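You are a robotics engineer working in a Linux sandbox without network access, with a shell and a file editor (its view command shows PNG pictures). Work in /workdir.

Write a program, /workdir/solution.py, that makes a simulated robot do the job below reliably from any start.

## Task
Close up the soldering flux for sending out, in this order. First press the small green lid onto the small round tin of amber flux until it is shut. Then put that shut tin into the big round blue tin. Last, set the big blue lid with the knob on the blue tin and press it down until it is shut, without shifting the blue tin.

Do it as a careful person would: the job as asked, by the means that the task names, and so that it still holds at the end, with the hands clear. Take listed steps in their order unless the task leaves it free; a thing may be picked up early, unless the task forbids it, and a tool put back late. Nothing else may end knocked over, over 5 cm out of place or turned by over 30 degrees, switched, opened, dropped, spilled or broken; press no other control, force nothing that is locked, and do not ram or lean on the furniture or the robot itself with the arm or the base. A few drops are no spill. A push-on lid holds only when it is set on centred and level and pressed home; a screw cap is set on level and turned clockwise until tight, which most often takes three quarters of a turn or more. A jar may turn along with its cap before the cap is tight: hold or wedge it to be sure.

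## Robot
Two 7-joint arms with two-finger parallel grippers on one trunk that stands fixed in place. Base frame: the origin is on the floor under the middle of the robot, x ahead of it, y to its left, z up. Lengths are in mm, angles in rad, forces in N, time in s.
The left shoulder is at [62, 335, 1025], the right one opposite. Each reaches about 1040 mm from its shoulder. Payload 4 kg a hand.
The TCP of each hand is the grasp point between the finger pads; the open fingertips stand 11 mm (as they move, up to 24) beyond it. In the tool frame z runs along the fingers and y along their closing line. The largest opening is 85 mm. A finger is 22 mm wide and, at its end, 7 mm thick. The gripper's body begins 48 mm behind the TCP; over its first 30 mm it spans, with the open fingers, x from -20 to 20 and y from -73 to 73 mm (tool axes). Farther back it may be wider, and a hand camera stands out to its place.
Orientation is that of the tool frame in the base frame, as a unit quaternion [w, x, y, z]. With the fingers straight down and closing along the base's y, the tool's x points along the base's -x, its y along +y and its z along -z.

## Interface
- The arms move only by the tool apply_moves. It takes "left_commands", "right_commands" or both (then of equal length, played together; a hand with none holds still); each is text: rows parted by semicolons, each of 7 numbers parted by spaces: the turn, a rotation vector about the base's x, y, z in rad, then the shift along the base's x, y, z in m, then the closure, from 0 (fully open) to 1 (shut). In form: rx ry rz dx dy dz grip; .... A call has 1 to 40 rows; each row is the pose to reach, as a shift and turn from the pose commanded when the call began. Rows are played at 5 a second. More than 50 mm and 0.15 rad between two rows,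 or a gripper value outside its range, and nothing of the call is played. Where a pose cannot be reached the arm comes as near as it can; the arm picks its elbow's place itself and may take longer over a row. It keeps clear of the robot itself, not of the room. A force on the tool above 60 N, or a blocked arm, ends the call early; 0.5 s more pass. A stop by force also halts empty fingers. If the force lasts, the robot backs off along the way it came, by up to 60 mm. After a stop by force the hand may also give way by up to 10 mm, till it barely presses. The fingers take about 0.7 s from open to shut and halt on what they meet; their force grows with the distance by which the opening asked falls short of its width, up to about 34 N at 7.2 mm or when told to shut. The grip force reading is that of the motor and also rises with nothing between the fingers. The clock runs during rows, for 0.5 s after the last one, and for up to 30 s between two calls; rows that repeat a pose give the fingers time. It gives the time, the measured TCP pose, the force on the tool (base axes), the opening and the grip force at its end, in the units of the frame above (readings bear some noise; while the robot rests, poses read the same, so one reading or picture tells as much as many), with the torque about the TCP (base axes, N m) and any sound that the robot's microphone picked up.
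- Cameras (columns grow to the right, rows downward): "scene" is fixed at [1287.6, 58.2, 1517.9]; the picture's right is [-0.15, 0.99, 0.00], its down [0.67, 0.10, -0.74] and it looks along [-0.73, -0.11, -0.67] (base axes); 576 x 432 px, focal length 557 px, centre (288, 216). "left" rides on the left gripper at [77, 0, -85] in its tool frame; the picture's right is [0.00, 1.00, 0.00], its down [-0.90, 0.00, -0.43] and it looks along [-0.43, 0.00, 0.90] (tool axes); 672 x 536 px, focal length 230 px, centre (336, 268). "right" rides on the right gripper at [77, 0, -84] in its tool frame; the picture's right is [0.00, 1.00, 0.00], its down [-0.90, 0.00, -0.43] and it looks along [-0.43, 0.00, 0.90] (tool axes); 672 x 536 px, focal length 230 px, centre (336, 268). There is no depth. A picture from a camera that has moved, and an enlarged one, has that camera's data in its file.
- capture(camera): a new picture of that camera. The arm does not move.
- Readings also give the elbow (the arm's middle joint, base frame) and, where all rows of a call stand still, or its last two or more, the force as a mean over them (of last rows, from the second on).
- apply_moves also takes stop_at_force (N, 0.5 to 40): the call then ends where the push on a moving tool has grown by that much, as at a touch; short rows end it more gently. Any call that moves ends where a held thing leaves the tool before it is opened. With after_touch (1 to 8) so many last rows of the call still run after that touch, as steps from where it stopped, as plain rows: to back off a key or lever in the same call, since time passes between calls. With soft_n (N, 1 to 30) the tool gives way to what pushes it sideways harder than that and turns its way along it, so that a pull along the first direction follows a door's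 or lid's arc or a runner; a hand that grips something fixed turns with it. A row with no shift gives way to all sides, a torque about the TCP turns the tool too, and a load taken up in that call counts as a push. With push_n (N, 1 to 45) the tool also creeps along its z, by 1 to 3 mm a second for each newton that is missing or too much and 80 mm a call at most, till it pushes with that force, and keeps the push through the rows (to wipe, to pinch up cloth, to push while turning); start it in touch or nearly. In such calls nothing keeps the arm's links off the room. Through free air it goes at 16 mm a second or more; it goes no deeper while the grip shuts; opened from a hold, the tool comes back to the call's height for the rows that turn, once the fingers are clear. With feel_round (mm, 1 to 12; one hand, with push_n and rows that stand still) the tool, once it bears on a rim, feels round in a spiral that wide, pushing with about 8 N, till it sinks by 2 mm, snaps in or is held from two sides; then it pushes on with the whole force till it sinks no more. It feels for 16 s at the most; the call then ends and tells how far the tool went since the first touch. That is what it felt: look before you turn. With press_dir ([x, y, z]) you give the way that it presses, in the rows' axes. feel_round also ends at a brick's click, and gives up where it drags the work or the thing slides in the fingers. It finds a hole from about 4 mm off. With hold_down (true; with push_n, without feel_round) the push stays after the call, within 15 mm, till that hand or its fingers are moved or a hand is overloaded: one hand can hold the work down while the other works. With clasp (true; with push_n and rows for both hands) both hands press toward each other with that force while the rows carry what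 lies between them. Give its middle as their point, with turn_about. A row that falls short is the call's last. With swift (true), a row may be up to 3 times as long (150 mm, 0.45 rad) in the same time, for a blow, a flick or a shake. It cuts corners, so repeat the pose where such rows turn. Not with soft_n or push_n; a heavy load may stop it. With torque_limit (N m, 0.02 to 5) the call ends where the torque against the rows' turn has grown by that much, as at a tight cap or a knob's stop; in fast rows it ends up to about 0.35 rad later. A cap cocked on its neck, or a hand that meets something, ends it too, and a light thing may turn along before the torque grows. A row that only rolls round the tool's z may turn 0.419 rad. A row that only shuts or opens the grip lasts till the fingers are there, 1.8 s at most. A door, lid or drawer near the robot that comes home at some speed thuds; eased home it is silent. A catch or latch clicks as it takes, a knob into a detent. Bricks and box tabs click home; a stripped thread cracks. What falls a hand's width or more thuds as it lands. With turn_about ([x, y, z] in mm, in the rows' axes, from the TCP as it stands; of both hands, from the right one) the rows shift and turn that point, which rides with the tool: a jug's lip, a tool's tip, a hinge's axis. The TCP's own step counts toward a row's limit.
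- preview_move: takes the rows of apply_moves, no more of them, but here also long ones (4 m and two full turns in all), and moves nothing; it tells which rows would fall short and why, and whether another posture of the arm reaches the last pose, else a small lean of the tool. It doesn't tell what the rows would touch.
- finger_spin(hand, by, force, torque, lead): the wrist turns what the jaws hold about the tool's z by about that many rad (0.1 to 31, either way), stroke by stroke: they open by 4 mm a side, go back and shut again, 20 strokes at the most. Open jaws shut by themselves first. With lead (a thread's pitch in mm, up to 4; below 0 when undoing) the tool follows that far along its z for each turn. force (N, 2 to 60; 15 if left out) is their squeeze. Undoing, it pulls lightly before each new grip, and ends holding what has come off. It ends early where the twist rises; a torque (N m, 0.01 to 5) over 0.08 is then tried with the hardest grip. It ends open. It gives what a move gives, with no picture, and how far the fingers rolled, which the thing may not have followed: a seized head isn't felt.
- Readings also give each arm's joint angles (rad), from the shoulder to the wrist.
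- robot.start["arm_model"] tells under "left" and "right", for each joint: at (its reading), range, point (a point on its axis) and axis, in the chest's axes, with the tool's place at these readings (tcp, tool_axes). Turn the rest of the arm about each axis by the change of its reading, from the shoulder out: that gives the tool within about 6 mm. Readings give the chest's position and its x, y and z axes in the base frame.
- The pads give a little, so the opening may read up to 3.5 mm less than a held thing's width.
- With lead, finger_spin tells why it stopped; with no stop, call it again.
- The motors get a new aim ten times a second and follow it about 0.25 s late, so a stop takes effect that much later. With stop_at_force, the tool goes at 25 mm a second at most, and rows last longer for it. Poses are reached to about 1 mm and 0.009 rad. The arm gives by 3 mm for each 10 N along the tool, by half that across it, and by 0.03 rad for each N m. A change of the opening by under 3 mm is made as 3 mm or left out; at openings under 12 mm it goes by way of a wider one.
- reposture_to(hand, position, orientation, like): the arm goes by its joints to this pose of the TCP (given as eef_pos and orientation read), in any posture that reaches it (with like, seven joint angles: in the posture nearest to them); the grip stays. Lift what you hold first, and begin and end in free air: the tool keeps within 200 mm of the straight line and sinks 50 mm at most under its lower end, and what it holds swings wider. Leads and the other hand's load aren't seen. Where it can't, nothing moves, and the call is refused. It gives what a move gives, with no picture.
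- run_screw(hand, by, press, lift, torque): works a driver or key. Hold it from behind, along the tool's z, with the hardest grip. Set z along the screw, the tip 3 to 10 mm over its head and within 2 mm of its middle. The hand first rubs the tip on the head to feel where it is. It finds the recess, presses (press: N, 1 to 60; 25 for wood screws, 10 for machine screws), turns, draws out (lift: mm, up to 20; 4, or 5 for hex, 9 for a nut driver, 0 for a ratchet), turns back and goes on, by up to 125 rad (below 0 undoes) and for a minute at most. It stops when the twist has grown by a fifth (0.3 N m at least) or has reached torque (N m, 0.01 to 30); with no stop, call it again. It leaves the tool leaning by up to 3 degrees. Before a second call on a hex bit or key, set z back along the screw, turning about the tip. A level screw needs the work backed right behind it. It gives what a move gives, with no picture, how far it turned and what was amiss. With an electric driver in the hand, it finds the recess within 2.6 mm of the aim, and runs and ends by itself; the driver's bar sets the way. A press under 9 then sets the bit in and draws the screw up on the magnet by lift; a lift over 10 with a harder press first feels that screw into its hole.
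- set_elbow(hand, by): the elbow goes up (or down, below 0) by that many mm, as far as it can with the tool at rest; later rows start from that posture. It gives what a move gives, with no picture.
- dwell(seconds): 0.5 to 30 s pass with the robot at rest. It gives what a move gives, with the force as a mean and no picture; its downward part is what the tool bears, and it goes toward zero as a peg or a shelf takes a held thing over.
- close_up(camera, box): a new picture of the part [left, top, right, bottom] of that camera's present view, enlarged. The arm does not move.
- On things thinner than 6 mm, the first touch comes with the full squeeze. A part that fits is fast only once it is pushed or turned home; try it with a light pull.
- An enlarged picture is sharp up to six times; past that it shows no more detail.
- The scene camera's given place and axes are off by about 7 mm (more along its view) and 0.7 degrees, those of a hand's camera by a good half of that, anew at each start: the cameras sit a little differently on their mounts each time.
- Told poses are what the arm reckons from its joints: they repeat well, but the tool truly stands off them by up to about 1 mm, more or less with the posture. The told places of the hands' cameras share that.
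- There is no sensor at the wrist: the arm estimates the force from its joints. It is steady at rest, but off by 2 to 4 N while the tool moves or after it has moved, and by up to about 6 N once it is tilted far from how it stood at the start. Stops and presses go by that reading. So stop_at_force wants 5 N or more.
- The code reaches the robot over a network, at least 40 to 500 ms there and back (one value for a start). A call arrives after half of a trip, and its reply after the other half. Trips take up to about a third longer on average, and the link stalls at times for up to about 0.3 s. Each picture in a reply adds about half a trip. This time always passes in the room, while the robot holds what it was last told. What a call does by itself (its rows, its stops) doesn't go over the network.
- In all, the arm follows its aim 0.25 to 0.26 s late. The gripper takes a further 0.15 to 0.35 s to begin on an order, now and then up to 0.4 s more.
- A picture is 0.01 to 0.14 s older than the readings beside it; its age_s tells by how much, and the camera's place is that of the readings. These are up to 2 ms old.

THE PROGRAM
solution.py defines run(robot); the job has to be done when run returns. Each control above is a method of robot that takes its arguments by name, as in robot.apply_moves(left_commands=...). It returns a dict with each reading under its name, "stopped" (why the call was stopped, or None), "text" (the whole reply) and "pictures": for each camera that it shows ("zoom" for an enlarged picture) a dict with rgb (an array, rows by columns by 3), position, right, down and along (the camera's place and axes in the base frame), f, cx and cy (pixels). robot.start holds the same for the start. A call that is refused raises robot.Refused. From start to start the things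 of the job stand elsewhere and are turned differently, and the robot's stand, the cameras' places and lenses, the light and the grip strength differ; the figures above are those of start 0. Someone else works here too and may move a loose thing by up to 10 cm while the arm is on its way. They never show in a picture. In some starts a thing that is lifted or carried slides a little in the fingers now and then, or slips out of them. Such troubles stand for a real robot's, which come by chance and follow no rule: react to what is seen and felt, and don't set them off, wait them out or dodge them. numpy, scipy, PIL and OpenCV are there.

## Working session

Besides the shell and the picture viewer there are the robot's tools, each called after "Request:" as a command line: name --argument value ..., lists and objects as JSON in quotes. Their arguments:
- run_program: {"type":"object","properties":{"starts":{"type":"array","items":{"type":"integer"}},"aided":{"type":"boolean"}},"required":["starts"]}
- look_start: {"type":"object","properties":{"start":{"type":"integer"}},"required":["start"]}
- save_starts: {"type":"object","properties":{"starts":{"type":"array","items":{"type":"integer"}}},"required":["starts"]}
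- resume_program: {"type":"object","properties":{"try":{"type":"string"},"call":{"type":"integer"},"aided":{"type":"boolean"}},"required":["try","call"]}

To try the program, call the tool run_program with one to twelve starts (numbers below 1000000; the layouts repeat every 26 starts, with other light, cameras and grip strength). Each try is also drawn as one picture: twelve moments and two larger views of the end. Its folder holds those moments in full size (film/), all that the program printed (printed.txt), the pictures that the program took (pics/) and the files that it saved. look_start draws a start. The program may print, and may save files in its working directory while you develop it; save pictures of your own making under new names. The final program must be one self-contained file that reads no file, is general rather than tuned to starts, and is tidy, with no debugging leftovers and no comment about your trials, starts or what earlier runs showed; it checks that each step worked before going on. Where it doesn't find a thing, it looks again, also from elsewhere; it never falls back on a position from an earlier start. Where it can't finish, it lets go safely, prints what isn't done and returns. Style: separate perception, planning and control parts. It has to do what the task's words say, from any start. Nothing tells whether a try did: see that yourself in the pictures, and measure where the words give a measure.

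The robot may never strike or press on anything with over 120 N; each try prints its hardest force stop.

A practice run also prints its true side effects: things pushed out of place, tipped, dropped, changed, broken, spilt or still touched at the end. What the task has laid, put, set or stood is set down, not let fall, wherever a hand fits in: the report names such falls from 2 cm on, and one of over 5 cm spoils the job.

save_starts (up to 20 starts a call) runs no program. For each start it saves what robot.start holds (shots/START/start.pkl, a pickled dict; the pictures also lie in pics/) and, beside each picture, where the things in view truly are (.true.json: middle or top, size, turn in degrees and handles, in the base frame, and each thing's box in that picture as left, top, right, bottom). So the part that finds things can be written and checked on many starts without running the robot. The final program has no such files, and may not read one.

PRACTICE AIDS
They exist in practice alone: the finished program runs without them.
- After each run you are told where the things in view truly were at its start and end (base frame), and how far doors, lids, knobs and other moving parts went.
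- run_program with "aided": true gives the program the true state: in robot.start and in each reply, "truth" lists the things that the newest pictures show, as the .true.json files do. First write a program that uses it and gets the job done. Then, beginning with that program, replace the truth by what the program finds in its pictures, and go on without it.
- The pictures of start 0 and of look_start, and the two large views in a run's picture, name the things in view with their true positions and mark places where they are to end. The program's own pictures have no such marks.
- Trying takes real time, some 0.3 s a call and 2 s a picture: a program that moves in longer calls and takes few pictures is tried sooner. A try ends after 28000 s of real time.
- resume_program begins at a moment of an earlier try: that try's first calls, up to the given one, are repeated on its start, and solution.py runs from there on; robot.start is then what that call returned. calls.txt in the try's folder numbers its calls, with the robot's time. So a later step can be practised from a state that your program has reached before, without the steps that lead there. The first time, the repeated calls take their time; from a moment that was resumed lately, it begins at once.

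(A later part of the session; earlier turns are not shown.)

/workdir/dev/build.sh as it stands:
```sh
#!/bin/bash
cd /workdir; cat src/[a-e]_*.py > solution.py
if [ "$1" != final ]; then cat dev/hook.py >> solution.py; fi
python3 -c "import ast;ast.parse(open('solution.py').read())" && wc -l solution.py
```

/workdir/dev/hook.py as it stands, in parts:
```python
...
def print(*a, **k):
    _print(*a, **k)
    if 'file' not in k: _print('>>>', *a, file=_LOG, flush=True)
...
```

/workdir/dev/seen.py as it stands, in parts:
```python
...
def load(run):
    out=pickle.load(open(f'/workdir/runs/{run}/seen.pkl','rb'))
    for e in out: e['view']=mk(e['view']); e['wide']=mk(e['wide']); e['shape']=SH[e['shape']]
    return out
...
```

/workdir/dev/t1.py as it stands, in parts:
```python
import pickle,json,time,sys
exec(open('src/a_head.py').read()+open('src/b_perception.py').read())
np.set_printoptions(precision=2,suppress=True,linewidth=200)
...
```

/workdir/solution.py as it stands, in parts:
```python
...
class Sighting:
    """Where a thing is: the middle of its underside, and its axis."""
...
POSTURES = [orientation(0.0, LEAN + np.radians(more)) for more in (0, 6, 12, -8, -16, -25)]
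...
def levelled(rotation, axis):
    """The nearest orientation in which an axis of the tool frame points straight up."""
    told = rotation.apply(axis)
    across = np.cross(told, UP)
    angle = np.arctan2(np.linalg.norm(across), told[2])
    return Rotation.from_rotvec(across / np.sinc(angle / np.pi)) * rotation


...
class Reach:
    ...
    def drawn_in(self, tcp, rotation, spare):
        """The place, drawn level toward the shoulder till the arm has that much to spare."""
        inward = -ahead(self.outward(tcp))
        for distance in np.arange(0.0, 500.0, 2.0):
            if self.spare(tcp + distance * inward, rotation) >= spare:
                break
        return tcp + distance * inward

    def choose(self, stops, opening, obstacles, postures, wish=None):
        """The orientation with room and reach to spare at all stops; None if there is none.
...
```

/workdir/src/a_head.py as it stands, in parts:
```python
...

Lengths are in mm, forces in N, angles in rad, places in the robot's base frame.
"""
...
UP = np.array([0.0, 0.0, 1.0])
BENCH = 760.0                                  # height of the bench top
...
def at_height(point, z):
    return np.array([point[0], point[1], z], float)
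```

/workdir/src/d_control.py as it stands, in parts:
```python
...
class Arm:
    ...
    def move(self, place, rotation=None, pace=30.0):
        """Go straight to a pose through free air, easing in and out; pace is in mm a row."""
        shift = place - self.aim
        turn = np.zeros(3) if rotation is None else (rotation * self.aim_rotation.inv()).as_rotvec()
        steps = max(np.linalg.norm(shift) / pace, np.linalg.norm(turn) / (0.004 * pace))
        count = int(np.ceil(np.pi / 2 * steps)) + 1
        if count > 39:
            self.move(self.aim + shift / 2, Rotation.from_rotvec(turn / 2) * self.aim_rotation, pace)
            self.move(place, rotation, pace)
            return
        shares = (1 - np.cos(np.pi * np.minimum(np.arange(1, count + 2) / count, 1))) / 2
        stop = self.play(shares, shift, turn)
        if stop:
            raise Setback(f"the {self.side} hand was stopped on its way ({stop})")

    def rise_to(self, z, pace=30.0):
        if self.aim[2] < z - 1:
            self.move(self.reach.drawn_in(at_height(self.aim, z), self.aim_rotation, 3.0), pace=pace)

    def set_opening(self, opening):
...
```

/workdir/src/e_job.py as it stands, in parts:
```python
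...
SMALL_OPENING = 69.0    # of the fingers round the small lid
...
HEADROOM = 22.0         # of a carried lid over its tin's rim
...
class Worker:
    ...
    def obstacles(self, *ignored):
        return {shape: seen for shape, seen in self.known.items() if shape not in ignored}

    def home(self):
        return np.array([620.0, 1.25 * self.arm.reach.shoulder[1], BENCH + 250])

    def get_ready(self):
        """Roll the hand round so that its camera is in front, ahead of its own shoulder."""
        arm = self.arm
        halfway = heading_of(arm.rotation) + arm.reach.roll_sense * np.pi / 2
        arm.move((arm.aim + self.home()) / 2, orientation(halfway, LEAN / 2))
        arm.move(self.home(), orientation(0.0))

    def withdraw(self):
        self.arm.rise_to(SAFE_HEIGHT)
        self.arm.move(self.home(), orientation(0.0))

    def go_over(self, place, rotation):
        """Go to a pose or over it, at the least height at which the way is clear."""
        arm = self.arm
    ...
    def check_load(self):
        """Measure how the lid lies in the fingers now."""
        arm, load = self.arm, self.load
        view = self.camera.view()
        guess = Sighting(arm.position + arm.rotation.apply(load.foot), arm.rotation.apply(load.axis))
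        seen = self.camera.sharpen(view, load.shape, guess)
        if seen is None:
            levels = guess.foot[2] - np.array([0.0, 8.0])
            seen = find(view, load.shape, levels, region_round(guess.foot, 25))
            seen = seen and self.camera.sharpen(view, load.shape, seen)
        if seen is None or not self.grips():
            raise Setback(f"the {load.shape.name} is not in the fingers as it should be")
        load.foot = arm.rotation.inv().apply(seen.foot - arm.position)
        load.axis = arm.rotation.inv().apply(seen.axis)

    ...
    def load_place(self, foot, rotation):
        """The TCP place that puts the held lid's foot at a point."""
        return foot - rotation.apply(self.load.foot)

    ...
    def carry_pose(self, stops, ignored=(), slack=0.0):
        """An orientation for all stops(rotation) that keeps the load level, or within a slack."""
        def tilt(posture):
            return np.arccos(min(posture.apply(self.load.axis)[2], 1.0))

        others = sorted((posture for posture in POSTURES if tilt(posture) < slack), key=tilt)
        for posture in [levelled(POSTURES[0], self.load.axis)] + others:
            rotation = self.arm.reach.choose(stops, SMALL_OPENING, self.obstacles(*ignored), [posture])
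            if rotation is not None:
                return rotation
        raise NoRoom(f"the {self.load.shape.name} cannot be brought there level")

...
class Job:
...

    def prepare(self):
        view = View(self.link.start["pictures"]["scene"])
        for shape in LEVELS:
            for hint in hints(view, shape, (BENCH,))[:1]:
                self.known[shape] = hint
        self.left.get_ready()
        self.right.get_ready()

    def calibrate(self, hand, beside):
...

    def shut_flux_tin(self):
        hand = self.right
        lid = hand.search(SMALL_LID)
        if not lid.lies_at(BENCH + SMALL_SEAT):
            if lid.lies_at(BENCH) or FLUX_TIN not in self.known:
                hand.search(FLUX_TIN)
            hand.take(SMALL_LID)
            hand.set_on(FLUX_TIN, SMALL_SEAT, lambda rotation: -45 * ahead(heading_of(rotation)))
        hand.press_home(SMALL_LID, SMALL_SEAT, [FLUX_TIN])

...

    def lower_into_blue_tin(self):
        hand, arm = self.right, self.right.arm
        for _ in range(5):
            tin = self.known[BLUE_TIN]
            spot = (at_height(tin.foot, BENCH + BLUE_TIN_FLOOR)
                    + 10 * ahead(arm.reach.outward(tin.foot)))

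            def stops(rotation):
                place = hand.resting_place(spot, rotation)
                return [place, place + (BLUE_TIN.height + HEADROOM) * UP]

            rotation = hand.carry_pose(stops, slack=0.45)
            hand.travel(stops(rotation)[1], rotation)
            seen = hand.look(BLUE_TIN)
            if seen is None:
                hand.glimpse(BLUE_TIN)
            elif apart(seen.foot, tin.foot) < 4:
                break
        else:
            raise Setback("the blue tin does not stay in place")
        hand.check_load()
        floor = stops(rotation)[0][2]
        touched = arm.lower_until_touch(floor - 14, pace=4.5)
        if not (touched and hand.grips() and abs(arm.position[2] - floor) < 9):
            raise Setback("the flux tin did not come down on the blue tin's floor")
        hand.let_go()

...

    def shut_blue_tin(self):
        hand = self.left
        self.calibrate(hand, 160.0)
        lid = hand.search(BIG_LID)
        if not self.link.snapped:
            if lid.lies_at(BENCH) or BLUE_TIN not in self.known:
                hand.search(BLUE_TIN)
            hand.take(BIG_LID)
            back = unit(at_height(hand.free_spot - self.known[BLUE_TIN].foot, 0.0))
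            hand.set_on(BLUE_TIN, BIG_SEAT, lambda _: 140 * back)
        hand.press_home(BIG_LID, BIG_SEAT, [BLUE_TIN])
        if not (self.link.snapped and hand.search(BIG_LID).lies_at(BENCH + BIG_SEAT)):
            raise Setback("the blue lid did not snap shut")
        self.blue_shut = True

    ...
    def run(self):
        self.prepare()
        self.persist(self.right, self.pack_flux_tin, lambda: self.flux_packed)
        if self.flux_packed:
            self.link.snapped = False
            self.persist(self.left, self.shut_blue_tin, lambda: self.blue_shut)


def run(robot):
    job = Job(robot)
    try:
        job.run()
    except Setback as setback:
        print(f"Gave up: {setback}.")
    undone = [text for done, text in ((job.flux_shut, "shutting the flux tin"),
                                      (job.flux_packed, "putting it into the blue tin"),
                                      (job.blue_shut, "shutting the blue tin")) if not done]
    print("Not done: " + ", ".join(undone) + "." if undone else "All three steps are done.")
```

```bash
cd /workdir && cp -r src dev/src_v3 && python3 - <<'EOF'
def sub(p, a, b):
    s=open(p).read(); assert s.count(a)==1,(p,a); open(p,'w').write(s.replace(a,b))
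sub('src/d_control.py',"""            self.move(self.aim + shift / 2, Rotation.from_rotvec(turn / 2) * self.aim_rotation, pace)
""","""            halfway = Rotation.from_rotvec(turn / 2) * self.aim_rotation
            self.move(self.aim + shift / 2, halfway, pace)
""")
sub('src/d_control.py',"""            self.move(self.reach.drawn_in(at_height(self.aim, z), self.aim_rotation, 3.0), pace=pace)
""","""            place = self.reach.drawn_in(at_height(self.aim, z), self.aim_rotation, 3.0)
            self.move(place, pace=pace)
""")
sub('src/e_job.py',"""        guess = Sighting(arm.position + arm.rotation.apply(load.foot), arm.rotation.apply(load.axis))
""","""        guess = Sighting(arm.position + arm.rotation.apply(load.foot),
                         arm.rotation.apply(load.axis))
""")
sub('src/e_job.py',"""        for posture in [levelled(POSTURES[0], self.load.axis)] + others:
            rotation = self.arm.reach.choose(stops, SMALL_OPENING, self.obstacles(*ignored), [posture])
""","""        obstacles = self.obstacles(*ignored)
        for posture in [levelled(POSTURES[0], self.load.axis)] + others:
            rotation = self.arm.reach.choose(stops, SMALL_OPENING, obstacles, [posture])
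""")
sub('src/e_job.py',"""        arm = self.arm
        for _ in range(6):
            tin = self.known[tin_shape]
            over = at_height(tin.foot, BENCH + tin_shape.height + HEADROOM)
            rotation = self.carry_pose(
                lambda rotation: [self.load_place(over + offset, rotation)
                                  for offset in (-(HEADROOM + 12) * UP, aside(rotation))], [tin_shape])
""","""        arm = self.arm

        def stops(rotation):
            return [self.load_place(over + offset, rotation)
                    for offset in (-(HEADROOM + 12) * UP, aside(rotation))]

        for _ in range(6):
            tin = self.known[tin_shape]
            over = at_height(tin.foot, BENCH + tin_shape.height + HEADROOM)
            rotation = self.carry_pose(stops, [tin_shape])
""")
sub('src/e_job.py',"""        self.left.get_ready()
        self.right.get_ready()
""","""        for hand in (self.left, self.right):
            with suppress(Setback):
                hand.get_ready()
""")
sub('src/e_job.py',"""    def prepare(self):
""","""    def prepare(self):
        \"\"\"Note roughly where the things are, and bring both hands into working posture.\"\"\"
""")
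sub('src/e_job.py',"""    try:
        job.run()
    except Setback as setback:
        print(f"Gave up: {setback}.")
""","""    job.run()
""")
sub('src/e_job.py',"""    def shut_flux_tin(self):
""","""    def shut_flux_tin(self):
        \"\"\"Set the green lid on the flux tin, unless it lies there, and press it home.\"\"\"
""")
sub('src/e_job.py',"""    def lower_into_blue_tin(self):
""","""    def lower_into_blue_tin(self):
        \"\"\"Carry the held flux tin over the blue tin and stand it on its floor.\"\"\"
""")
sub('src/e_job.py',"""    def shut_blue_tin(self):
""","""    def shut_blue_tin(self):
        \"\"\"The last step: set the big lid on the blue tin and press it home.\"\"\"
""")
sub('src/a_head.py',"""Lengths are in mm""","""The parts: perception (pictures to sightings), planning (hand poses with reach and
room), control (moves, touches and presses of one arm), and the job built on them.

Lengths are in mm""")
EOF
dev/build.sh final; awk 'length>100{print FNR": "length}' solution.py; tail -45 solution.py; python3 -c "
import importlib.util as u; s=u.spec_from_file_location('s','/workdir/solution.py'); m=u.module_from_spec(s); import sys; sys.modules['s']=m; s.loader.exec_module(m); print('ok')"; md5sum solution.py
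```

```text
1168 solution.py
        hand = self.left
        self.calibrate(hand, 160.0)
        lid = hand.search(BIG_LID)
        if not self.link.snapped:
            if lid.lies_at(BENCH) or BLUE_TIN not in self.known:
                hand.search(BLUE_TIN)
            hand.take(BIG_LID)
            back = unit(at_height(hand.free_spot - self.known[BLUE_TIN].foot, 0.0))
            hand.set_on(BLUE_TIN, BIG_SEAT, lambda _: 140 * back)
        hand.press_home(BIG_LID, BIG_SEAT, [BLUE_TIN])
        if not (self.link.snapped and hand.search(BIG_LID).lies_at(BENCH + BIG_SEAT)):
            raise Setback("the blue lid did not snap shut")
        self.blue_shut = True

    @staticmethod
    def persist(worker, step, done):
        """Repeat a step till done(), then take the hand away."""
        for _ in range(ATTEMPTS):
            try:
                step()
            except Setback as setback:
                print(f"Setback: {setback}.")
                with suppress(Setback):
                    worker.recover()
            if done():
                break
        for way_out in (worker.recover, worker.withdraw):
            with suppress(Setback):
                way_out()

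    def run(self):
        self.prepare()
        self.persist(self.right, self.pack_flux_tin, lambda: self.flux_packed)
        if self.flux_packed:
            self.link.snapped = False
            self.persist(self.left, self.shut_blue_tin, lambda: self.blue_shut)


def run(robot):
    job = Job(robot)
    job.run()
    undone = [text for done, text in ((job.flux_shut, "shutting the flux tin"),
                                      (job.flux_packed, "putting it into the blue tin"),
                                      (job.blue_shut, "shutting the blue tin")) if not done]
    print("Not done: " + ", ".join(undone) + "." if undone else "All three steps are done.")
ok
09e3a64eeb8eb90dd40c2585a7b68555  solution.py
```

Request:
run_program --starts '[13,14,15,16,17,18]'

```text
start 13: the program ran to its end; ended at 265 s after 143 calls; force stops 0; side effects: none; picture: runs/025_start13/film.png
truly, at the start (base frame, mm): flux tin middle [728.0, -110.0, 769.0], turned -16.0 degrees; spares tin middle [763.0, 96.0, 802.0], turned -155.0 degrees; lid middle [790.0, 350.0, 777.0], turned -90.0 degrees
truly, at the end (base frame, mm): spares tin middle [763.0, 96.0, 802.0], turned -155.0 degrees; lid middle [763.0, 96.0, 849.0], turned -110.0 degrees; torch slider middle [681.0, -605.0, 792.0], slid to 0.0 (shut 0.0, open 7.0); torch charging plug middle [738.0, -601.0, 797.0], turned -90.0 degrees; yellow torch middle [699.0, -605.0, 775.0], turned -90.0 degrees; soldering iron switch middle [699.0, -685.0, 800.0], turned to -12.0 degrees (shut -12.0, open 12.0); power strip switch middle [791.0, -685.0, 800.0], turned to 12.0 degrees (shut -12.0, open 12.0); soldering iron plug middle [703.0, -758.0, 810.0], turned -90.0 degrees; power strip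 plug middle [793.0, -758.0, 810.0], turned -90.0 degrees; black meter lead middle [975.0, 333.0, 763.0]; power strip cord middle [895.0, -685.0, 790.0]
truly, parts that move: torch slider slides from 0 (shut) to 7 (open) mm: 0 at the start, 0 to 0 on the way, 0 at the end; soldering iron switch turns from -12 (shut) to 12 (open) degrees: -12 at the start, -12 to -12 on the way, -12 at the end; power strip switch turns from -12 (shut) to 12 (open) degrees: 12 at the start, 12 to 12 on the way, 12 at the end; new power switch button slides from 0 (shut) to 3 (open) mm: -0 at the start, -0 to -0 on the way, -0 at the end; voltmeter dial turns from 0 (shut) to 90 (open) degrees: 0 at the start, 0 to 0 on the way, 0 at the end
All three steps are done.

start 14: the program ran to its end; ended at 274 s after 143 calls; force stops 0; side effects: none; picture: runs/025_start14/film.png
truly, at the start (base frame, mm): flux tin middle [690.0, -263.0, 769.0], turned 162.0 degrees; spares tin middle [692.0, 27.0, 802.0], turned -176.0 degrees; lid middle [740.0, 300.0, 777.0], turned -90.0 degrees
truly, at the end (base frame, mm): spares tin middle [692.0, 27.0, 802.0], turned -176.0 degrees; lid middle [692.0, 27.0, 849.0], turned -113.0 degrees; torch charging plug middle [688.0, -651.0, 797.0], turned -90.0 degrees; torch slider middle [631.0, -655.0, 792.0], slid to 0.0 (shut 0.0, open 7.0); yellow torch middle [649.0, -655.0, 775.0], turned -90.0 degrees; soldering iron switch middle [649.0, -735.0, 800.0], turned to -12.0 degrees (shut -12.0, open 12.0); power strip switch middle [741.0, -735.0, 800.0], turned to 12.0 degrees (shut -12.0, open 12.0); black meter lead middle [925.0, 283.0, 763.0]; worn power switch button middle [981.0, -528.0, 807.0], slid to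 -0.0 (shut 0.0, open 3.0); fan bottom plate middle [1004.0, -414.0, 787.0], turned -68.0 degrees; worn power switch middle [989.0, -514.0, 805.0], turned -118.0 degrees; soldering iron plug middle [653.0, -808.0, 810.0], turned -90.0 degrees; red battery connector middle [1011.0, -422.0, 807.0], turned -68.0 degrees; power strip cord middle [845.0, -735.0, 790.0]; charger lead middle [915.0, -661.0, 778.0]; black battery wire middle [1011.0, -388.0, 796.0]
truly, parts that move: torch slider slides from 0 (shut) to 7 (open) mm: 0 at the start, 0 to 0 on the way, 0 at the end; soldering iron switch turns from -12 (shut) to 12 (open) degrees: -12 at the start, -12 to -12 on the way, -12 at the end; power strip switch turns from -12 (shut) to 12 (open) degrees: 12 at the start, 12 to 12 on the way, 12 at the end; new power switch button slides from 0 (shut) to 3 (open) mm: -0 at the start, -0 to -0 on the way, -0 at the end; worn power switch button slides from 0 (shut) to 3 (open) mm: -0 at the start, -0 to -0 on the way, -0 at the end; voltmeter dial turns from 0 (shut) to 90 (open) degrees: 0 at the start, 0 to 0 on the way, 0 at the end
All three steps are done.

start 15: the program ran to its end; ended at 794 s after 386 calls; force stops 0; side effects: flux tin on the floor; flux lid on the floor; picture: runs/025_start15/film.png
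truly, at the start (base frame, mm): flux tin middle [581.0, -165.0, 769.0], turned 144.0 degrees; spares tin middle [690.0, 93.0, 802.0], turned -92.0 degrees; lid middle [690.0, 350.0, 777.0], turned -90.0 degrees
truly, at the end (base frame, mm): flux tin middle [434.0, -210.0, 11.0], turned 4.0 degrees; spares tin middle [690.0, 93.0, 802.0], turned -92.0 degrees; lid middle [690.0, 350.0, 777.0], turned -90.0 degrees; torch charging plug middle [638.0, -601.0, 797.0], turned -90.0 degrees; torch slider middle [581.0, -605.0, 792.0], slid to 0.0 (shut 0.0, open 7.0); yellow torch middle [599.0, -605.0, 775.0], turned -90.0 degrees; six volt battery middle [865.0, 495.0, 813.0], turned -93.0 degrees; soldering iron switch middle [599.0, -685.0, 800.0], turned to -12.0 degrees (shut -12.0, open 12.0); power strip switch middle [690.0, -685.0, 800.0], turned to 12.0 degrees (shut -12.0, open 12.0); black meter lead middle [875.0, 333.0, 763.0]; six volt battery middle [925.0, 491.0, 813.0], turned -89.0 degrees; worn power switch button middle [931.0, -478.0, 807.0], slid to -0.0 (shut 0.0, open 3.0); worn power switch middle [939.0, -464.0, 805.0], turned -118.0 degrees; power strip cord middle [795.0, -685.0, 790.0]; charger lead middle [865.0, -611.0, 778.0]; fan bottom plate middle [954.0, -364.0, 787.0], turned -68.0 degrees
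truly, parts that move: voltmeter dial turns from 0 (shut) to 90 (open) degrees: 0 at the start, 0 to 0 on the way, 0 at the end; torch slider slides from 0 (shut) to 7 (open) mm: 0 at the start, 0 to 0 on the way, 0 at the end; soldering iron switch turns from -12 (shut) to 12 (open) degrees: -12 at the start, -12 to -12 on the way, -12 at the end; power strip switch turns from -12 (shut) to 12 (open) degrees: 12 at the start, 12 to 12 on the way, 12 at the end; new power switch button slides from 0 (shut) to 3 (open) mm: -0 at the start, -0 to -0 on the way, -0 at the end; worn power switch button slides from 0 (shut) to 3 (open) mm: -0 at the start, -0 to -0 on the way, -0 at the end
Setback: the right hand was stopped on its way (stopped in row 6 (right hand): the held thing left the tool; the commanded pose is now the measured one).
Setback: the green lid was not found.
Setback: the green lid was not found.
Setback: the green lid was not found.
Setback: the green lid was not found.
Setback: the green lid was not found.
Setback: the green lid was not found.
Setback: the green lid was not found.
Setback: the green lid was not found.
Setback: the green lid was not found.
Setback: the green lid was not found.
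Setback: the green lid was not found.
Setback: the green lid was not found.
Setback: the green lid was not found.
Setback: the green lid was not found.
Setback: the green lid was not found.
Setback: the green lid was not found.
Setback: the green lid was not found.
Setback: the green lid was not found.
Setback: the green lid was not found.
Not done: shutting the flux tin, putting it into the blue tin, shutting the blue tin.

start 16: the program ran to its end; ended at 356 s after 201 calls; force stops 0; side effects: none; picture: runs/025_start16/film.png
truly, at the start (base frame, mm): flux tin middle [662.0, -239.0, 769.0], turned 99.0 degrees; spares tin middle [663.0, 3.0, 802.0], turned -84.0 degrees; lid middle [690.0, 300.0, 777.0], turned -90.0 degrees
truly, at the end (base frame, mm): spares tin middle [663.0, 3.0, 802.0], turned -84.0 degrees; lid middle [663.0, 3.0, 849.0], turned -116.0 degrees; torch charging plug middle [638.0, -651.0, 797.0], turned -90.0 degrees; six volt battery middle [865.0, 445.0, 813.0], turned -93.0 degrees; torch slider middle [581.0, -655.0, 792.0], slid to 0.0 (shut 0.0, open 7.0); yellow torch middle [599.0, -655.0, 775.0], turned -90.0 degrees; six volt battery middle [925.0, 441.0, 813.0], turned -89.0 degrees; black meter lead middle [875.0, 283.0, 763.0]; soldering iron switch middle [599.0, -735.0, 800.0], turned to -12.0 degrees (shut -12.0, open 12.0); power strip switch middle [690.0, -735.0, 800.0], turned to 12.0 degrees (shut -12.0, open 12.0); worn power switch button middle [931.0, -528.0, 807.0], slid to -0.0 (shut 0.0, open 3.0); fan bottom plate middle [954.0, -414.0, 787.0], turned -68.0 degrees; worn power switch middle [939.0, -514.0, 805.0], turned -118.0 degrees; red battery connector middle [961.0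, -422.0, 807.0], turned -68.0 degrees; red battery wire middle [973.0, -410.0, 815.0]; black battery wire middle [961.0, -389.0, 796.0]
truly, parts that move: voltmeter dial turns from 0 (shut) to 90 (open) degrees: 0 at the start, 0 to 0 on the way, 0 at the end; torch slider slides from 0 (shut) to 7 (open) mm: 0 at the start, 0 to 0 on the way, 0 at the end; soldering iron switch turns from -12 (shut) to 12 (open) degrees: -12 at the start, -12 to -12 on the way, -12 at the end; power strip switch turns from -12 (shut) to 12 (open) degrees: 12 at the start, 12 to 12 on the way, 12 at the end; new power switch button slides from 0 (shut) to 3 (open) mm: -0 at the start, -0 to -0 on the way, -0 at the end; worn power switch button slides from 0 (shut) to 3 (open) mm: -0 at the start, -0 to -0 on the way, -0 at the end; brass wool slides from 0 (shut) to 11 (open) mm: -0 at the start, -0 to -0 on the way, -0 at the end
Setback: the green lid has turned in the fingers.
All three steps are done.

start 17: the program ran to its end; ended at 493 s after 239 calls; force stops 0; side effects: none; picture: runs/025_start17/film.png
truly, at the start (base frame, mm): flux tin middle [710.0, -300.0, 769.0], turned -25.0 degrees; spares tin middle [697.0, 76.0, 802.0], turned -76.0 degrees; lid middle [690.0, 350.0, 777.0], turned -90.0 degrees; torch slider middle [581.0, -605.0, 792.0], slid to 0.0 (shut 0.0, open 7.0); soldering iron switch middle [599.0, -685.0, 800.0], turned to -12.0 degrees (shut -12.0, open 12.0); yellow torch middle [599.0, -605.0, 775.0], turned -90.0 degrees; torch charging plug middle [638.0, -601.0, 797.0], turned -90.0 degrees; soldering iron plug middle [603.0, -758.0, 810.0], turned -90.0 degrees
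truly, at the end (base frame, mm): spares tin middle [694.0, 68.0, 802.0], turned -77.0 degrees; lid middle [694.0, 67.0, 849.0], turned -116.0 degrees; torch charging plug middle [638.0, -601.0, 797.0], turned -90.0 degrees; torch slider middle [581.0, -605.0, 792.0], slid to 0.0 (shut 0.0, open 7.0); yellow torch middle [599.0, -605.0, 775.0], turned -90.0 degrees; six volt battery middle [865.0, 495.0, 813.0], turned -93.0 degrees; soldering iron switch middle [599.0, -685.0, 800.0], turned to -12.0 degrees (shut -12.0, open 12.0); power strip switch middle [690.0, -685.0, 800.0], turned to 12.0 degrees (shut -12.0, open 12.0); black meter lead middle [875.0, 333.0, 763.0]; worn power switch button middle [931.0, -478.0, 807.0], slid to -0.0 (shut 0.0, open 3.0); worn power switch middle [939.0, -464.0, 805.0], turned -118.0 degrees; power strip cord middle [795.0, -685.0, 790.0]; charger lead middle [865.0, -611.0, 778.0]; fan bottom plate middle [954.0, -364.0, 787.0], turned -68.0 degrees; soldering iron plug middle [603.0, -758.0, 810.0], turned -90.0 degrees; red battery connector middle [961.0, -372.0, 807.0], turned -68.0 degrees
truly, parts that move: torch slider slides from 0 (shut) to 7 (open) mm: 0 at the start, 0 to 0 on the way, 0 at the end; soldering iron switch turns from -12 (shut) to 12 (open) degrees: -12 at the start, -12 to -12 on the way, -12 at the end; voltmeter dial turns from 0 (shut) to 90 (open) degrees: 0 at the start, 0 to 0 on the way, 0 at the end; power strip switch turns from -12 (shut) to 12 (open) degrees: 12 at the start, 12 to 12 on the way, 12 at the end; new power switch button slides from 0 (shut) to 3 (open) mm: -0 at the start, -0 to -0 on the way, -0 at the end; worn power switch button slides from 0 (shut) to 3 (open) mm: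 -0 at the start, -0 to -0 on the way, -0 at the end
Setback: the right hand was stopped on its way (stopped in row 9 (right hand): the held thing left the tool; the commanded pose is now the measured one).
Setback: the blue lid has turned in the fingers.
Setback: the blue lid has turned in the fingers.
All three steps are done.

start 18: the program ran to its end; ended at 279 s after 143 calls; force stops 0; side effects: none; picture: runs/025_start18/film.png
truly, at the start (base frame, mm): flux tin middle [716.0, -154.0, 769.0], turned -46.0 degrees; spares tin middle [699.0, 73.0, 802.0], turned -6.0 degrees; lid middle [690.0, 300.0, 777.0], turned -90.0 degrees
truly, at the end (base frame, mm): spares tin middle [699.0, 73.0, 802.0], turned -6.0 degrees; lid middle [699.0, 73.0, 849.0], turned -109.0 degrees; torch charging plug middle [638.0, -651.0, 797.0], turned -90.0 degrees; six volt battery middle [865.0, 445.0, 813.0], turned -93.0 degrees; torch slider middle [581.0, -655.0, 792.0], slid to 0.0 (shut 0.0, open 7.0); yellow torch middle [599.0, -655.0, 775.0], turned -90.0 degrees; six volt battery middle [925.0, 441.0, 813.0], turned -89.0 degrees; black meter lead middle [875.0, 283.0, 763.0]; soldering iron switch middle [599.0, -735.0, 800.0], turned to -12.0 degrees (shut -12.0, open 12.0); power strip switch middle [691.0, -735.0, 800.0], turned to 12.0 degrees (shut -12.0, open 12.0); worn power switch button middle [931.0, -528.0, 807.0], slid to -0.0 (shut 0.0, open 3.0); fan bottom plate middle [954.0, -414.0, 787.0], turned -68.0 degrees; worn power switch middle [939.0, -514.0, 805.0], turned -118.0 degrees; red battery connector middle [961.0, -422.0, 807.0], turned -68.0 degrees; red battery wire middle [973.0, -410.0, 815.0]; black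 battery wire middle [961.0, -388.0, 796.0]
truly, parts that move: voltmeter dial turns from 0 (shut) to 90 (open) degrees: 0 at the start, 0 to 0 on the way, 0 at the end; torch slider slides from 0 (shut) to 7 (open) mm: 0 at the start, 0 to 0 on the way, 0 at the end; soldering iron switch turns from -12 (shut) to 12 (open) degrees: -12 at the start, -12 to -12 on the way, -12 at the end; power strip switch turns from -12 (shut) to 12 (open) degrees: 12 at the start, 12 to 12 on the way, 12 at the end; new power switch button slides from 0 (shut) to 3 (open) mm: -0 at the start, -0 to -0 on the way, -0 at the end; worn power switch button slides from 0 (shut) to 3 (open) mm: -0 at the start, -0 to -0 on the way, -0 at the end
All three steps are done.
```

View /workdir/runs/025_start15/film.png

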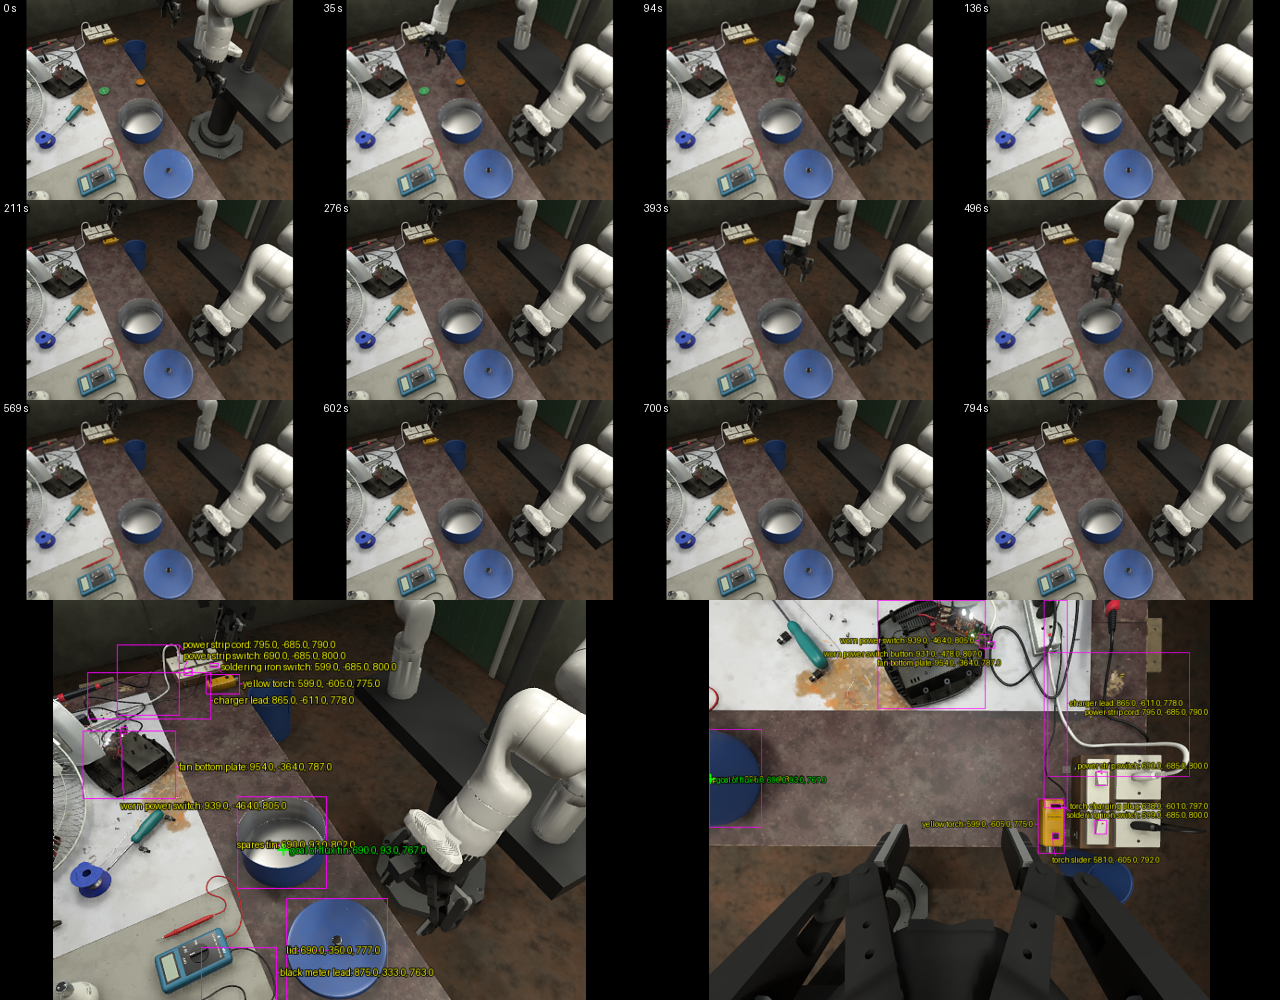

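```bash
cd /workdir && ls runs/025_start15 runs/025_start15/film; ls runs/025_start15/pics | grep png | head -60 | tr '\n' ' '; sed -n '25,90p' runs/025_start15/calls.txt | tr '\n' ';'
```

```text
runs/025_start15:
calls.txt
film
film.png
pics
printed.txt
solution.py

runs/025_start15/film:
00_0s.png
01_35s.png
02_94s.png
03_136s.png
04_211s.png
05_276s.png
06_393s.png
07_496s.png
08_569s.png
09_602s.png
10_700s.png
11_794s.png
000_left.png 000_right.png 000_scene.png 010_right.png 013_right.png 016_right.png 018_right.png 021_right.png 022_zoom.png 025_right.png 026_zoom.png 029_right.png 030_zoom.png 035_right.png 036_zoom.png 043_right.png 044_zoom.png 048_right.png 049_zoom.png 051_right.png 052_zoom.png 067_right.png 068_zoom.png 079_right.png 080_zoom.png 085_right.png 086_zoom.png 092_right.png 093_zoom.png 103_right.png 104_zoom.png 106_right.png 109_scene.png 111_right.png 113_right.png 116_right.png 118_right.png 120_right.png 124_right.png 125_zoom.png 127_scene.png 129_right.png 131_right.png 134_right.png 136_right.png 138_right.png 142_right.png 143_zoom.png 145_scene.png 147_right.png 149_right.png 151_right.png 154_right.png 156_right.png 159_right.png 160_zoom.png 163_scene.png 165_right.png 167_right.png 169_right.png 25 67.4 s capture;26 68.3 s close_up;27 70.4 s apply_moves;28 73.4 s apply_moves;29 74.8 s apply_moves;30 77.1 s apply_moves;31 77.4 s capture;32 78.0 s close_up;33 80.3 s apply_moves;34 85.9 s apply_moves;35 86.3 s capture;36 86.9 s close_up;37 89.3 s apply_moves;38 89.6 s capture;39 90.2 s close_up;40 93.8 s apply_moves;41 95.7 s apply_moves;42 97.4 s apply_moves;43 100.8 s apply_moves;44 102.8 s apply_moves;45 105.0 s apply_moves;46 106.9 s apply_moves;47 109.6 s apply_moves;48 111.1 s apply_moves;49 112.6 s apply_moves;50 112.9 s capture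;51 113.7 s close_up;52 116.0 s apply_moves;53 118.3 s apply_moves;54 120.5 s apply_moves;55 122.8 s apply_moves;56 125.1 s apply_moves;57 127.4 s apply_moves;58 129.6 s apply_moves;59 131.3 s apply_moves;60 131.7 s capture;61 132.5 s close_up;62 135.6 s apply_moves;63 137.2 s apply_moves;64 138.8 s apply_moves;65 139.2 s capture;66 140.1 s close_up;67 142.0 s apply_moves;68 145.9 s apply_moves;69 147.3 s apply_moves;70 149.6 s apply_moves;71 149.9 s capture;72 150.4 s close_up;73 152.9 s apply_moves;74 154.9 s apply_moves;75 156.2 s apply_moves;76 158.4 s apply_moves;77 160.3 s apply_moves;78 162.3 s apply_moves;79 166.6 s apply_moves;80 166.9 s capture;81 167.7 s close_up;82 172.4 s apply_moves;83 172.8 s capture;84 177.6 s apply_moves;85 178.0 s capture;86 180.9 s apply_moves;87 181.3 s capture;88 185.3 s apply_moves;89 185.7 s capture;90 189.6 s apply_moves;
```

View /workdir/runs/025_start17/film.png

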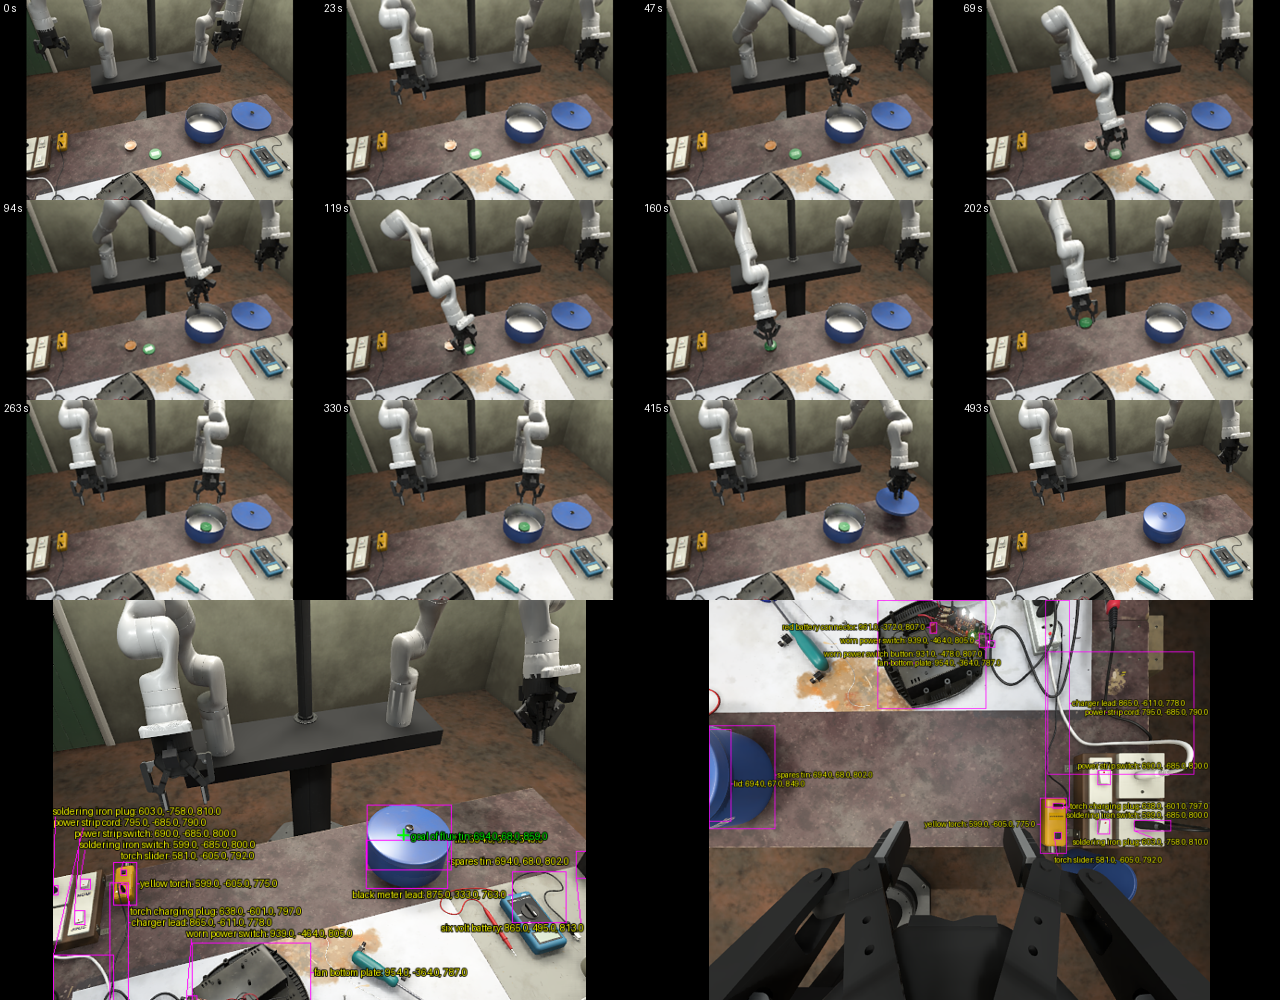

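```bash
cd /workdir && dev/build.sh >/dev/null; cat runs/025_start17/printed.txt | cut -c1-150
```

```text
Setback: the right hand was stopped on its way (stopped in row 9 (right hand): the held thing left the tool; the commanded pose is now the measured on
Setback: the blue lid has turned in the fingers.
Setback: the blue lid has turned in the fingers.
All three steps are done.
```

Request:
run_program --starts '[17,15]' --aided true

```text
start 17: the program ran to its end; ended at 432 s after 210 calls; force stops 0; side effects: none; picture: runs/026_start17/film.png
truly, at the start (base frame, mm): flux tin middle [710.0, -300.0, 769.0], turned -25.0 degrees; spares tin middle [697.0, 76.0, 802.0], turned -76.0 degrees; lid middle [690.0, 350.0, 777.0], turned -90.0 degrees; torch slider middle [581.0, -605.0, 792.0], slid to 0.0 (shut 0.0, open 7.0); soldering iron switch middle [599.0, -685.0, 800.0], turned to -12.0 degrees (shut -12.0, open 12.0); yellow torch middle [599.0, -605.0, 775.0], turned -90.0 degrees; torch charging plug middle [638.0, -601.0, 797.0], turned -90.0 degrees; soldering iron plug middle [603.0, -758.0, 810.0], turned -90.0 degrees
truly, at the end (base frame, mm): spares tin middle [697.0, 76.0, 802.0], turned -76.0 degrees; lid middle [698.0, 75.0, 849.0], turned -113.0 degrees; torch charging plug middle [638.0, -601.0, 797.0], turned -90.0 degrees; torch slider middle [581.0, -605.0, 792.0], slid to 0.0 (shut 0.0, open 7.0); yellow torch middle [599.0, -605.0, 775.0], turned -90.0 degrees; six volt battery middle [865.0, 495.0, 813.0], turned -93.0 degrees; soldering iron switch middle [599.0, -685.0, 800.0], turned to -12.0 degrees (shut -12.0, open 12.0); power strip switch middle [690.0, -685.0, 800.0], turned to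 12.0 degrees (shut -12.0, open 12.0); black meter lead middle [875.0, 333.0, 763.0]; worn power switch button middle [931.0, -478.0, 807.0], slid to -0.0 (shut 0.0, open 3.0); worn power switch middle [939.0, -464.0, 805.0], turned -118.0 degrees; power strip cord middle [795.0, -685.0, 790.0]; charger lead middle [865.0, -611.0, 778.0]; fan bottom plate middle [954.0, -364.0, 787.0], turned -68.0 degrees; soldering iron plug middle [603.0, -758.0, 810.0], turned -90.0 degrees; red battery connector middle [961.0, -372.0, 807.0], turned -68.0 degrees
truly, parts that move: torch slider slides from 0 (shut) to 7 (open) mm: 0 at the start, 0 to 0 on the way, 0 at the end; soldering iron switch turns from -12 (shut) to 12 (open) degrees: -12 at the start, -12 to -12 on the way, -12 at the end; voltmeter dial turns from 0 (shut) to 90 (open) degrees: 0 at the start, 0 to 0 on the way, 0 at the end; power strip switch turns from -12 (shut) to 12 (open) degrees: 12 at the start, 12 to 12 on the way, 12 at the end; new power switch button slides from 0 (shut) to 3 (open) mm: -0 at the start, -0 to -0 on the way, -0 at the end; worn power switch button slides from 0 (shut) to 3 (open) mm: -0 at the start, -0 to -0 on the way, -0 at the end; fan speed slider slides from 0 (shut) to 5 (open) mm: 0 at the start, 0 to 0 on the way, 0 at the end
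Setback: the right hand was stopped on its way (stopped in row 7 (right hand): the held thing left the tool; the commanded pose is now the measured one).
Setback: the green lid did not lie flat.
All three steps are done.

start 15: the program ran to its end; ended at 310 s after 149 calls; force stops 0; side effects: none; picture: runs/026_start15/film.png
truly, at the start (base frame, mm): flux tin middle [581.0, -165.0, 769.0], turned 144.0 degrees; spares tin middle [690.0, 93.0, 802.0], turned -92.0 degrees; lid middle [690.0, 350.0, 777.0], turned -90.0 degrees
truly, at the end (base frame, mm): spares tin middle [690.0, 93.0, 802.0], turned -92.0 degrees; lid middle [690.0, 93.0, 849.0], turned -112.0 degrees; torch charging plug middle [638.0, -601.0, 797.0], turned -90.0 degrees; torch slider middle [581.0, -605.0, 792.0], slid to 0.0 (shut 0.0, open 7.0); yellow torch middle [599.0, -605.0, 775.0], turned -90.0 degrees; six volt battery middle [865.0, 495.0, 813.0], turned -93.0 degrees; soldering iron switch middle [599.0, -685.0, 800.0], turned to -12.0 degrees (shut -12.0, open 12.0); power strip switch middle [690.0, -685.0, 800.0], turned to 12.0 degrees (shut -12.0, open 12.0); black meter lead middle [875.0, 333.0, 763.0]; six volt battery middle [925.0, 491.0, 813.0], turned -89.0 degrees; worn power switch button middle [931.0, -478.0, 807.0], slid to -0.0 (shut 0.0, open 3.0); worn power switch middle [939.0, -464.0, 805.0], turned -118.0 degrees; power strip cord middle [795.0, -685.0, 790.0]; charger lead middle [865.0, -611.0, 778.0]; fan bottom plate middle [954.0, -364.0, 787.0], turned -68.0 degrees; soldering iron plug middle [603.0, -758.0, 810.0], turned -90.0 degrees
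truly, parts that move: voltmeter dial turns from 0 (shut) to 90 (open) degrees: 0 at the start, 0 to 0 on the way, 0 at the end; torch slider slides from 0 (shut) to 7 (open) mm: 0 at the start, 0 to 0 on the way, 0 at the end; soldering iron switch turns from -12 (shut) to 12 (open) degrees: -12 at the start, -12 to -12 on the way, -12 at the end; power strip switch turns from -12 (shut) to 12 (open) degrees: 12 at the start, 12 to 12 on the way, 12 at the end; new power switch button slides from 0 (shut) to 3 (open) mm: -0 at the start, -0 to -0 on the way, -0 at the end; worn power switch button slides from 0 (shut) to 3 (open) mm: -0 at the start, -0 to -0 on the way, -0 at the end
All three steps are done.
```

```bash
cd /workdir && sed -n '128,239p' runs/025_start17/calls.txt | awk '{printf "%s:%s%s ", $1,$2,substr($4,1,2)}'; echo; ls runs/025_start17/pics | grep png | tr '\n' ' '; cat runs/025_start17/pics/$(ls runs/025_start17/pics | grep left.json | tail -1)
```

```text
128:267.4ap 129:271.5ap 130:273.6ap 131:274.0ca 132:275.6cl 133:277.8ap 134:281.4ap 135:282.9ap 136:285.4ap 137:285.7ca 138:286.4cl 139:289.9ap 140:293.6ap 141:294.0ca 142:294.8cl 143:298.9ap 144:299.4ca 145:300.1cl 146:300.9cl 147:302.4ap 148:304.1ap 149:310.2ap 150:313.3ap 151:316.6ap 152:319.1ap 153:321.0ap 154:323.1ap 155:323.5ca 156:325.3cl 157:329.7ap 158:330.1ca 159:330.9cl 160:335.3ap 161:337.4ap 162:337.8ca 163:339.4cl 164:341.6ap 165:345.2ap 166:346.7ap 167:349.2ap 168:349.6ca 169:350.2cl 170:353.7ap 171:357.6ap 172:358.0ca 173:358.7cl 174:362.8ap 175:363.2ca 176:363.8cl 177:365.3ap 178:371.6ap 179:374.5ap 180:377.6ap 181:380.1ap 182:382.1ap 183:384.2ap 184:384.6ca 185:386.4cl 186:390.9ap 187:391.3ca 188:392.1cl 189:396.7ap 190:398.8ap 191:399.2ca 192:400.9cl 193:403.1ap 194:406.7ap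 195:408.2ap 196:410.7ap 197:411.1ca 198:411.7cl 199:415.2ap 200:419.1ap 201:419.5ca 202:420.3cl 203:424.4ap 204:424.8ca 205:425.4cl 206:429.5ap 207:429.9ca 208:430.7cl 209:434.8ap 210:435.2ca 211:435.8cl 212:438.7ap 213:440.4ap 214:442.1ap 215:443.6ap 216:445.3ap 217:447.0ap 218:448.5ap 219:450.2ap 220:454.3ap 221:456.8ap 222:458.7ap 223:461.2ap 224:462.7ap 225:464.3ap 226:464.6ca 227:466.4cl 228:468.8ap 229:471.0ap 230:473.3ap 231:475.6ap 232:477.9ap 233:480.2ap 234:482.5ap 235:484.2ap 236:484.6ca 237:486.2cl 238:487.8ap 239:493.1ap 
000_left.png 000_right.png 000_scene.png 010_right.png 013_right.png 016_right.png 018_right.png 022_right.png 023_zoom.png 026_right.png 027_zoom.png 029_right.png 030_zoom.png 036_right.png 037_zoom.png 044_right.png 045_zoom.png 056_right.png 057_zoom.png 060_right.png 061_zoom.png 062_right.png 063_zoom.png 067_right.png 068_zoom.png 075_right.png 076_zoom.png 080_right.png 081_zoom.png 083_right.png 084_zoom.png 098_right.png 099_zoom.png 110_right.png 111_zoom.png 116_right.png 117_zoom.png 123_right.png 124_zoom.png 127_right.png 131_right.png 132_zoom.png 133_right.png 134_zoom.png 139_right.png 140_zoom.png 146_left.png 148_left.png 150_left.png 153_left.png 155_left.png 156_zoom.png 159_left.png 160_zoom.png 164_left.png 165_zoom.png 171_left.png 172_zoom.png 176_left.png 177_zoom.png 179_left.png 180_zoom.png 181_zoom.png 191_left.png 192_zoom.png 195_left.png 196_zoom.png 199_left.png 200_zoom.png 206_left.png 207_zoom.png 210_left.png 211_zoom.png 213_left.png 214_zoom.png 223_left.png 224_zoom.png 226_left.png 228_zoom.png 231_left.png 232_zoom.png 237_left.png 238_zoom.png 242_left.png 243_zoom.png 245_left.png 246_zoom.png 248_left.png 249_zoom.png 251_left.png 252_zoom.png 269_left.png 270_zoom.png 279_left.png 280_zoom.png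 {"position": [723.8, 52.2, 1047.9], "right": [-0.3912, -0.9204, -0.0007], "down": [-0.9203, 0.3911, 0.0098], "along": [-0.0088, 0.0045, -1.0], "f": 230.4, "cx": 336.0, "cy": 268.0, "age_s": 0.017}
```

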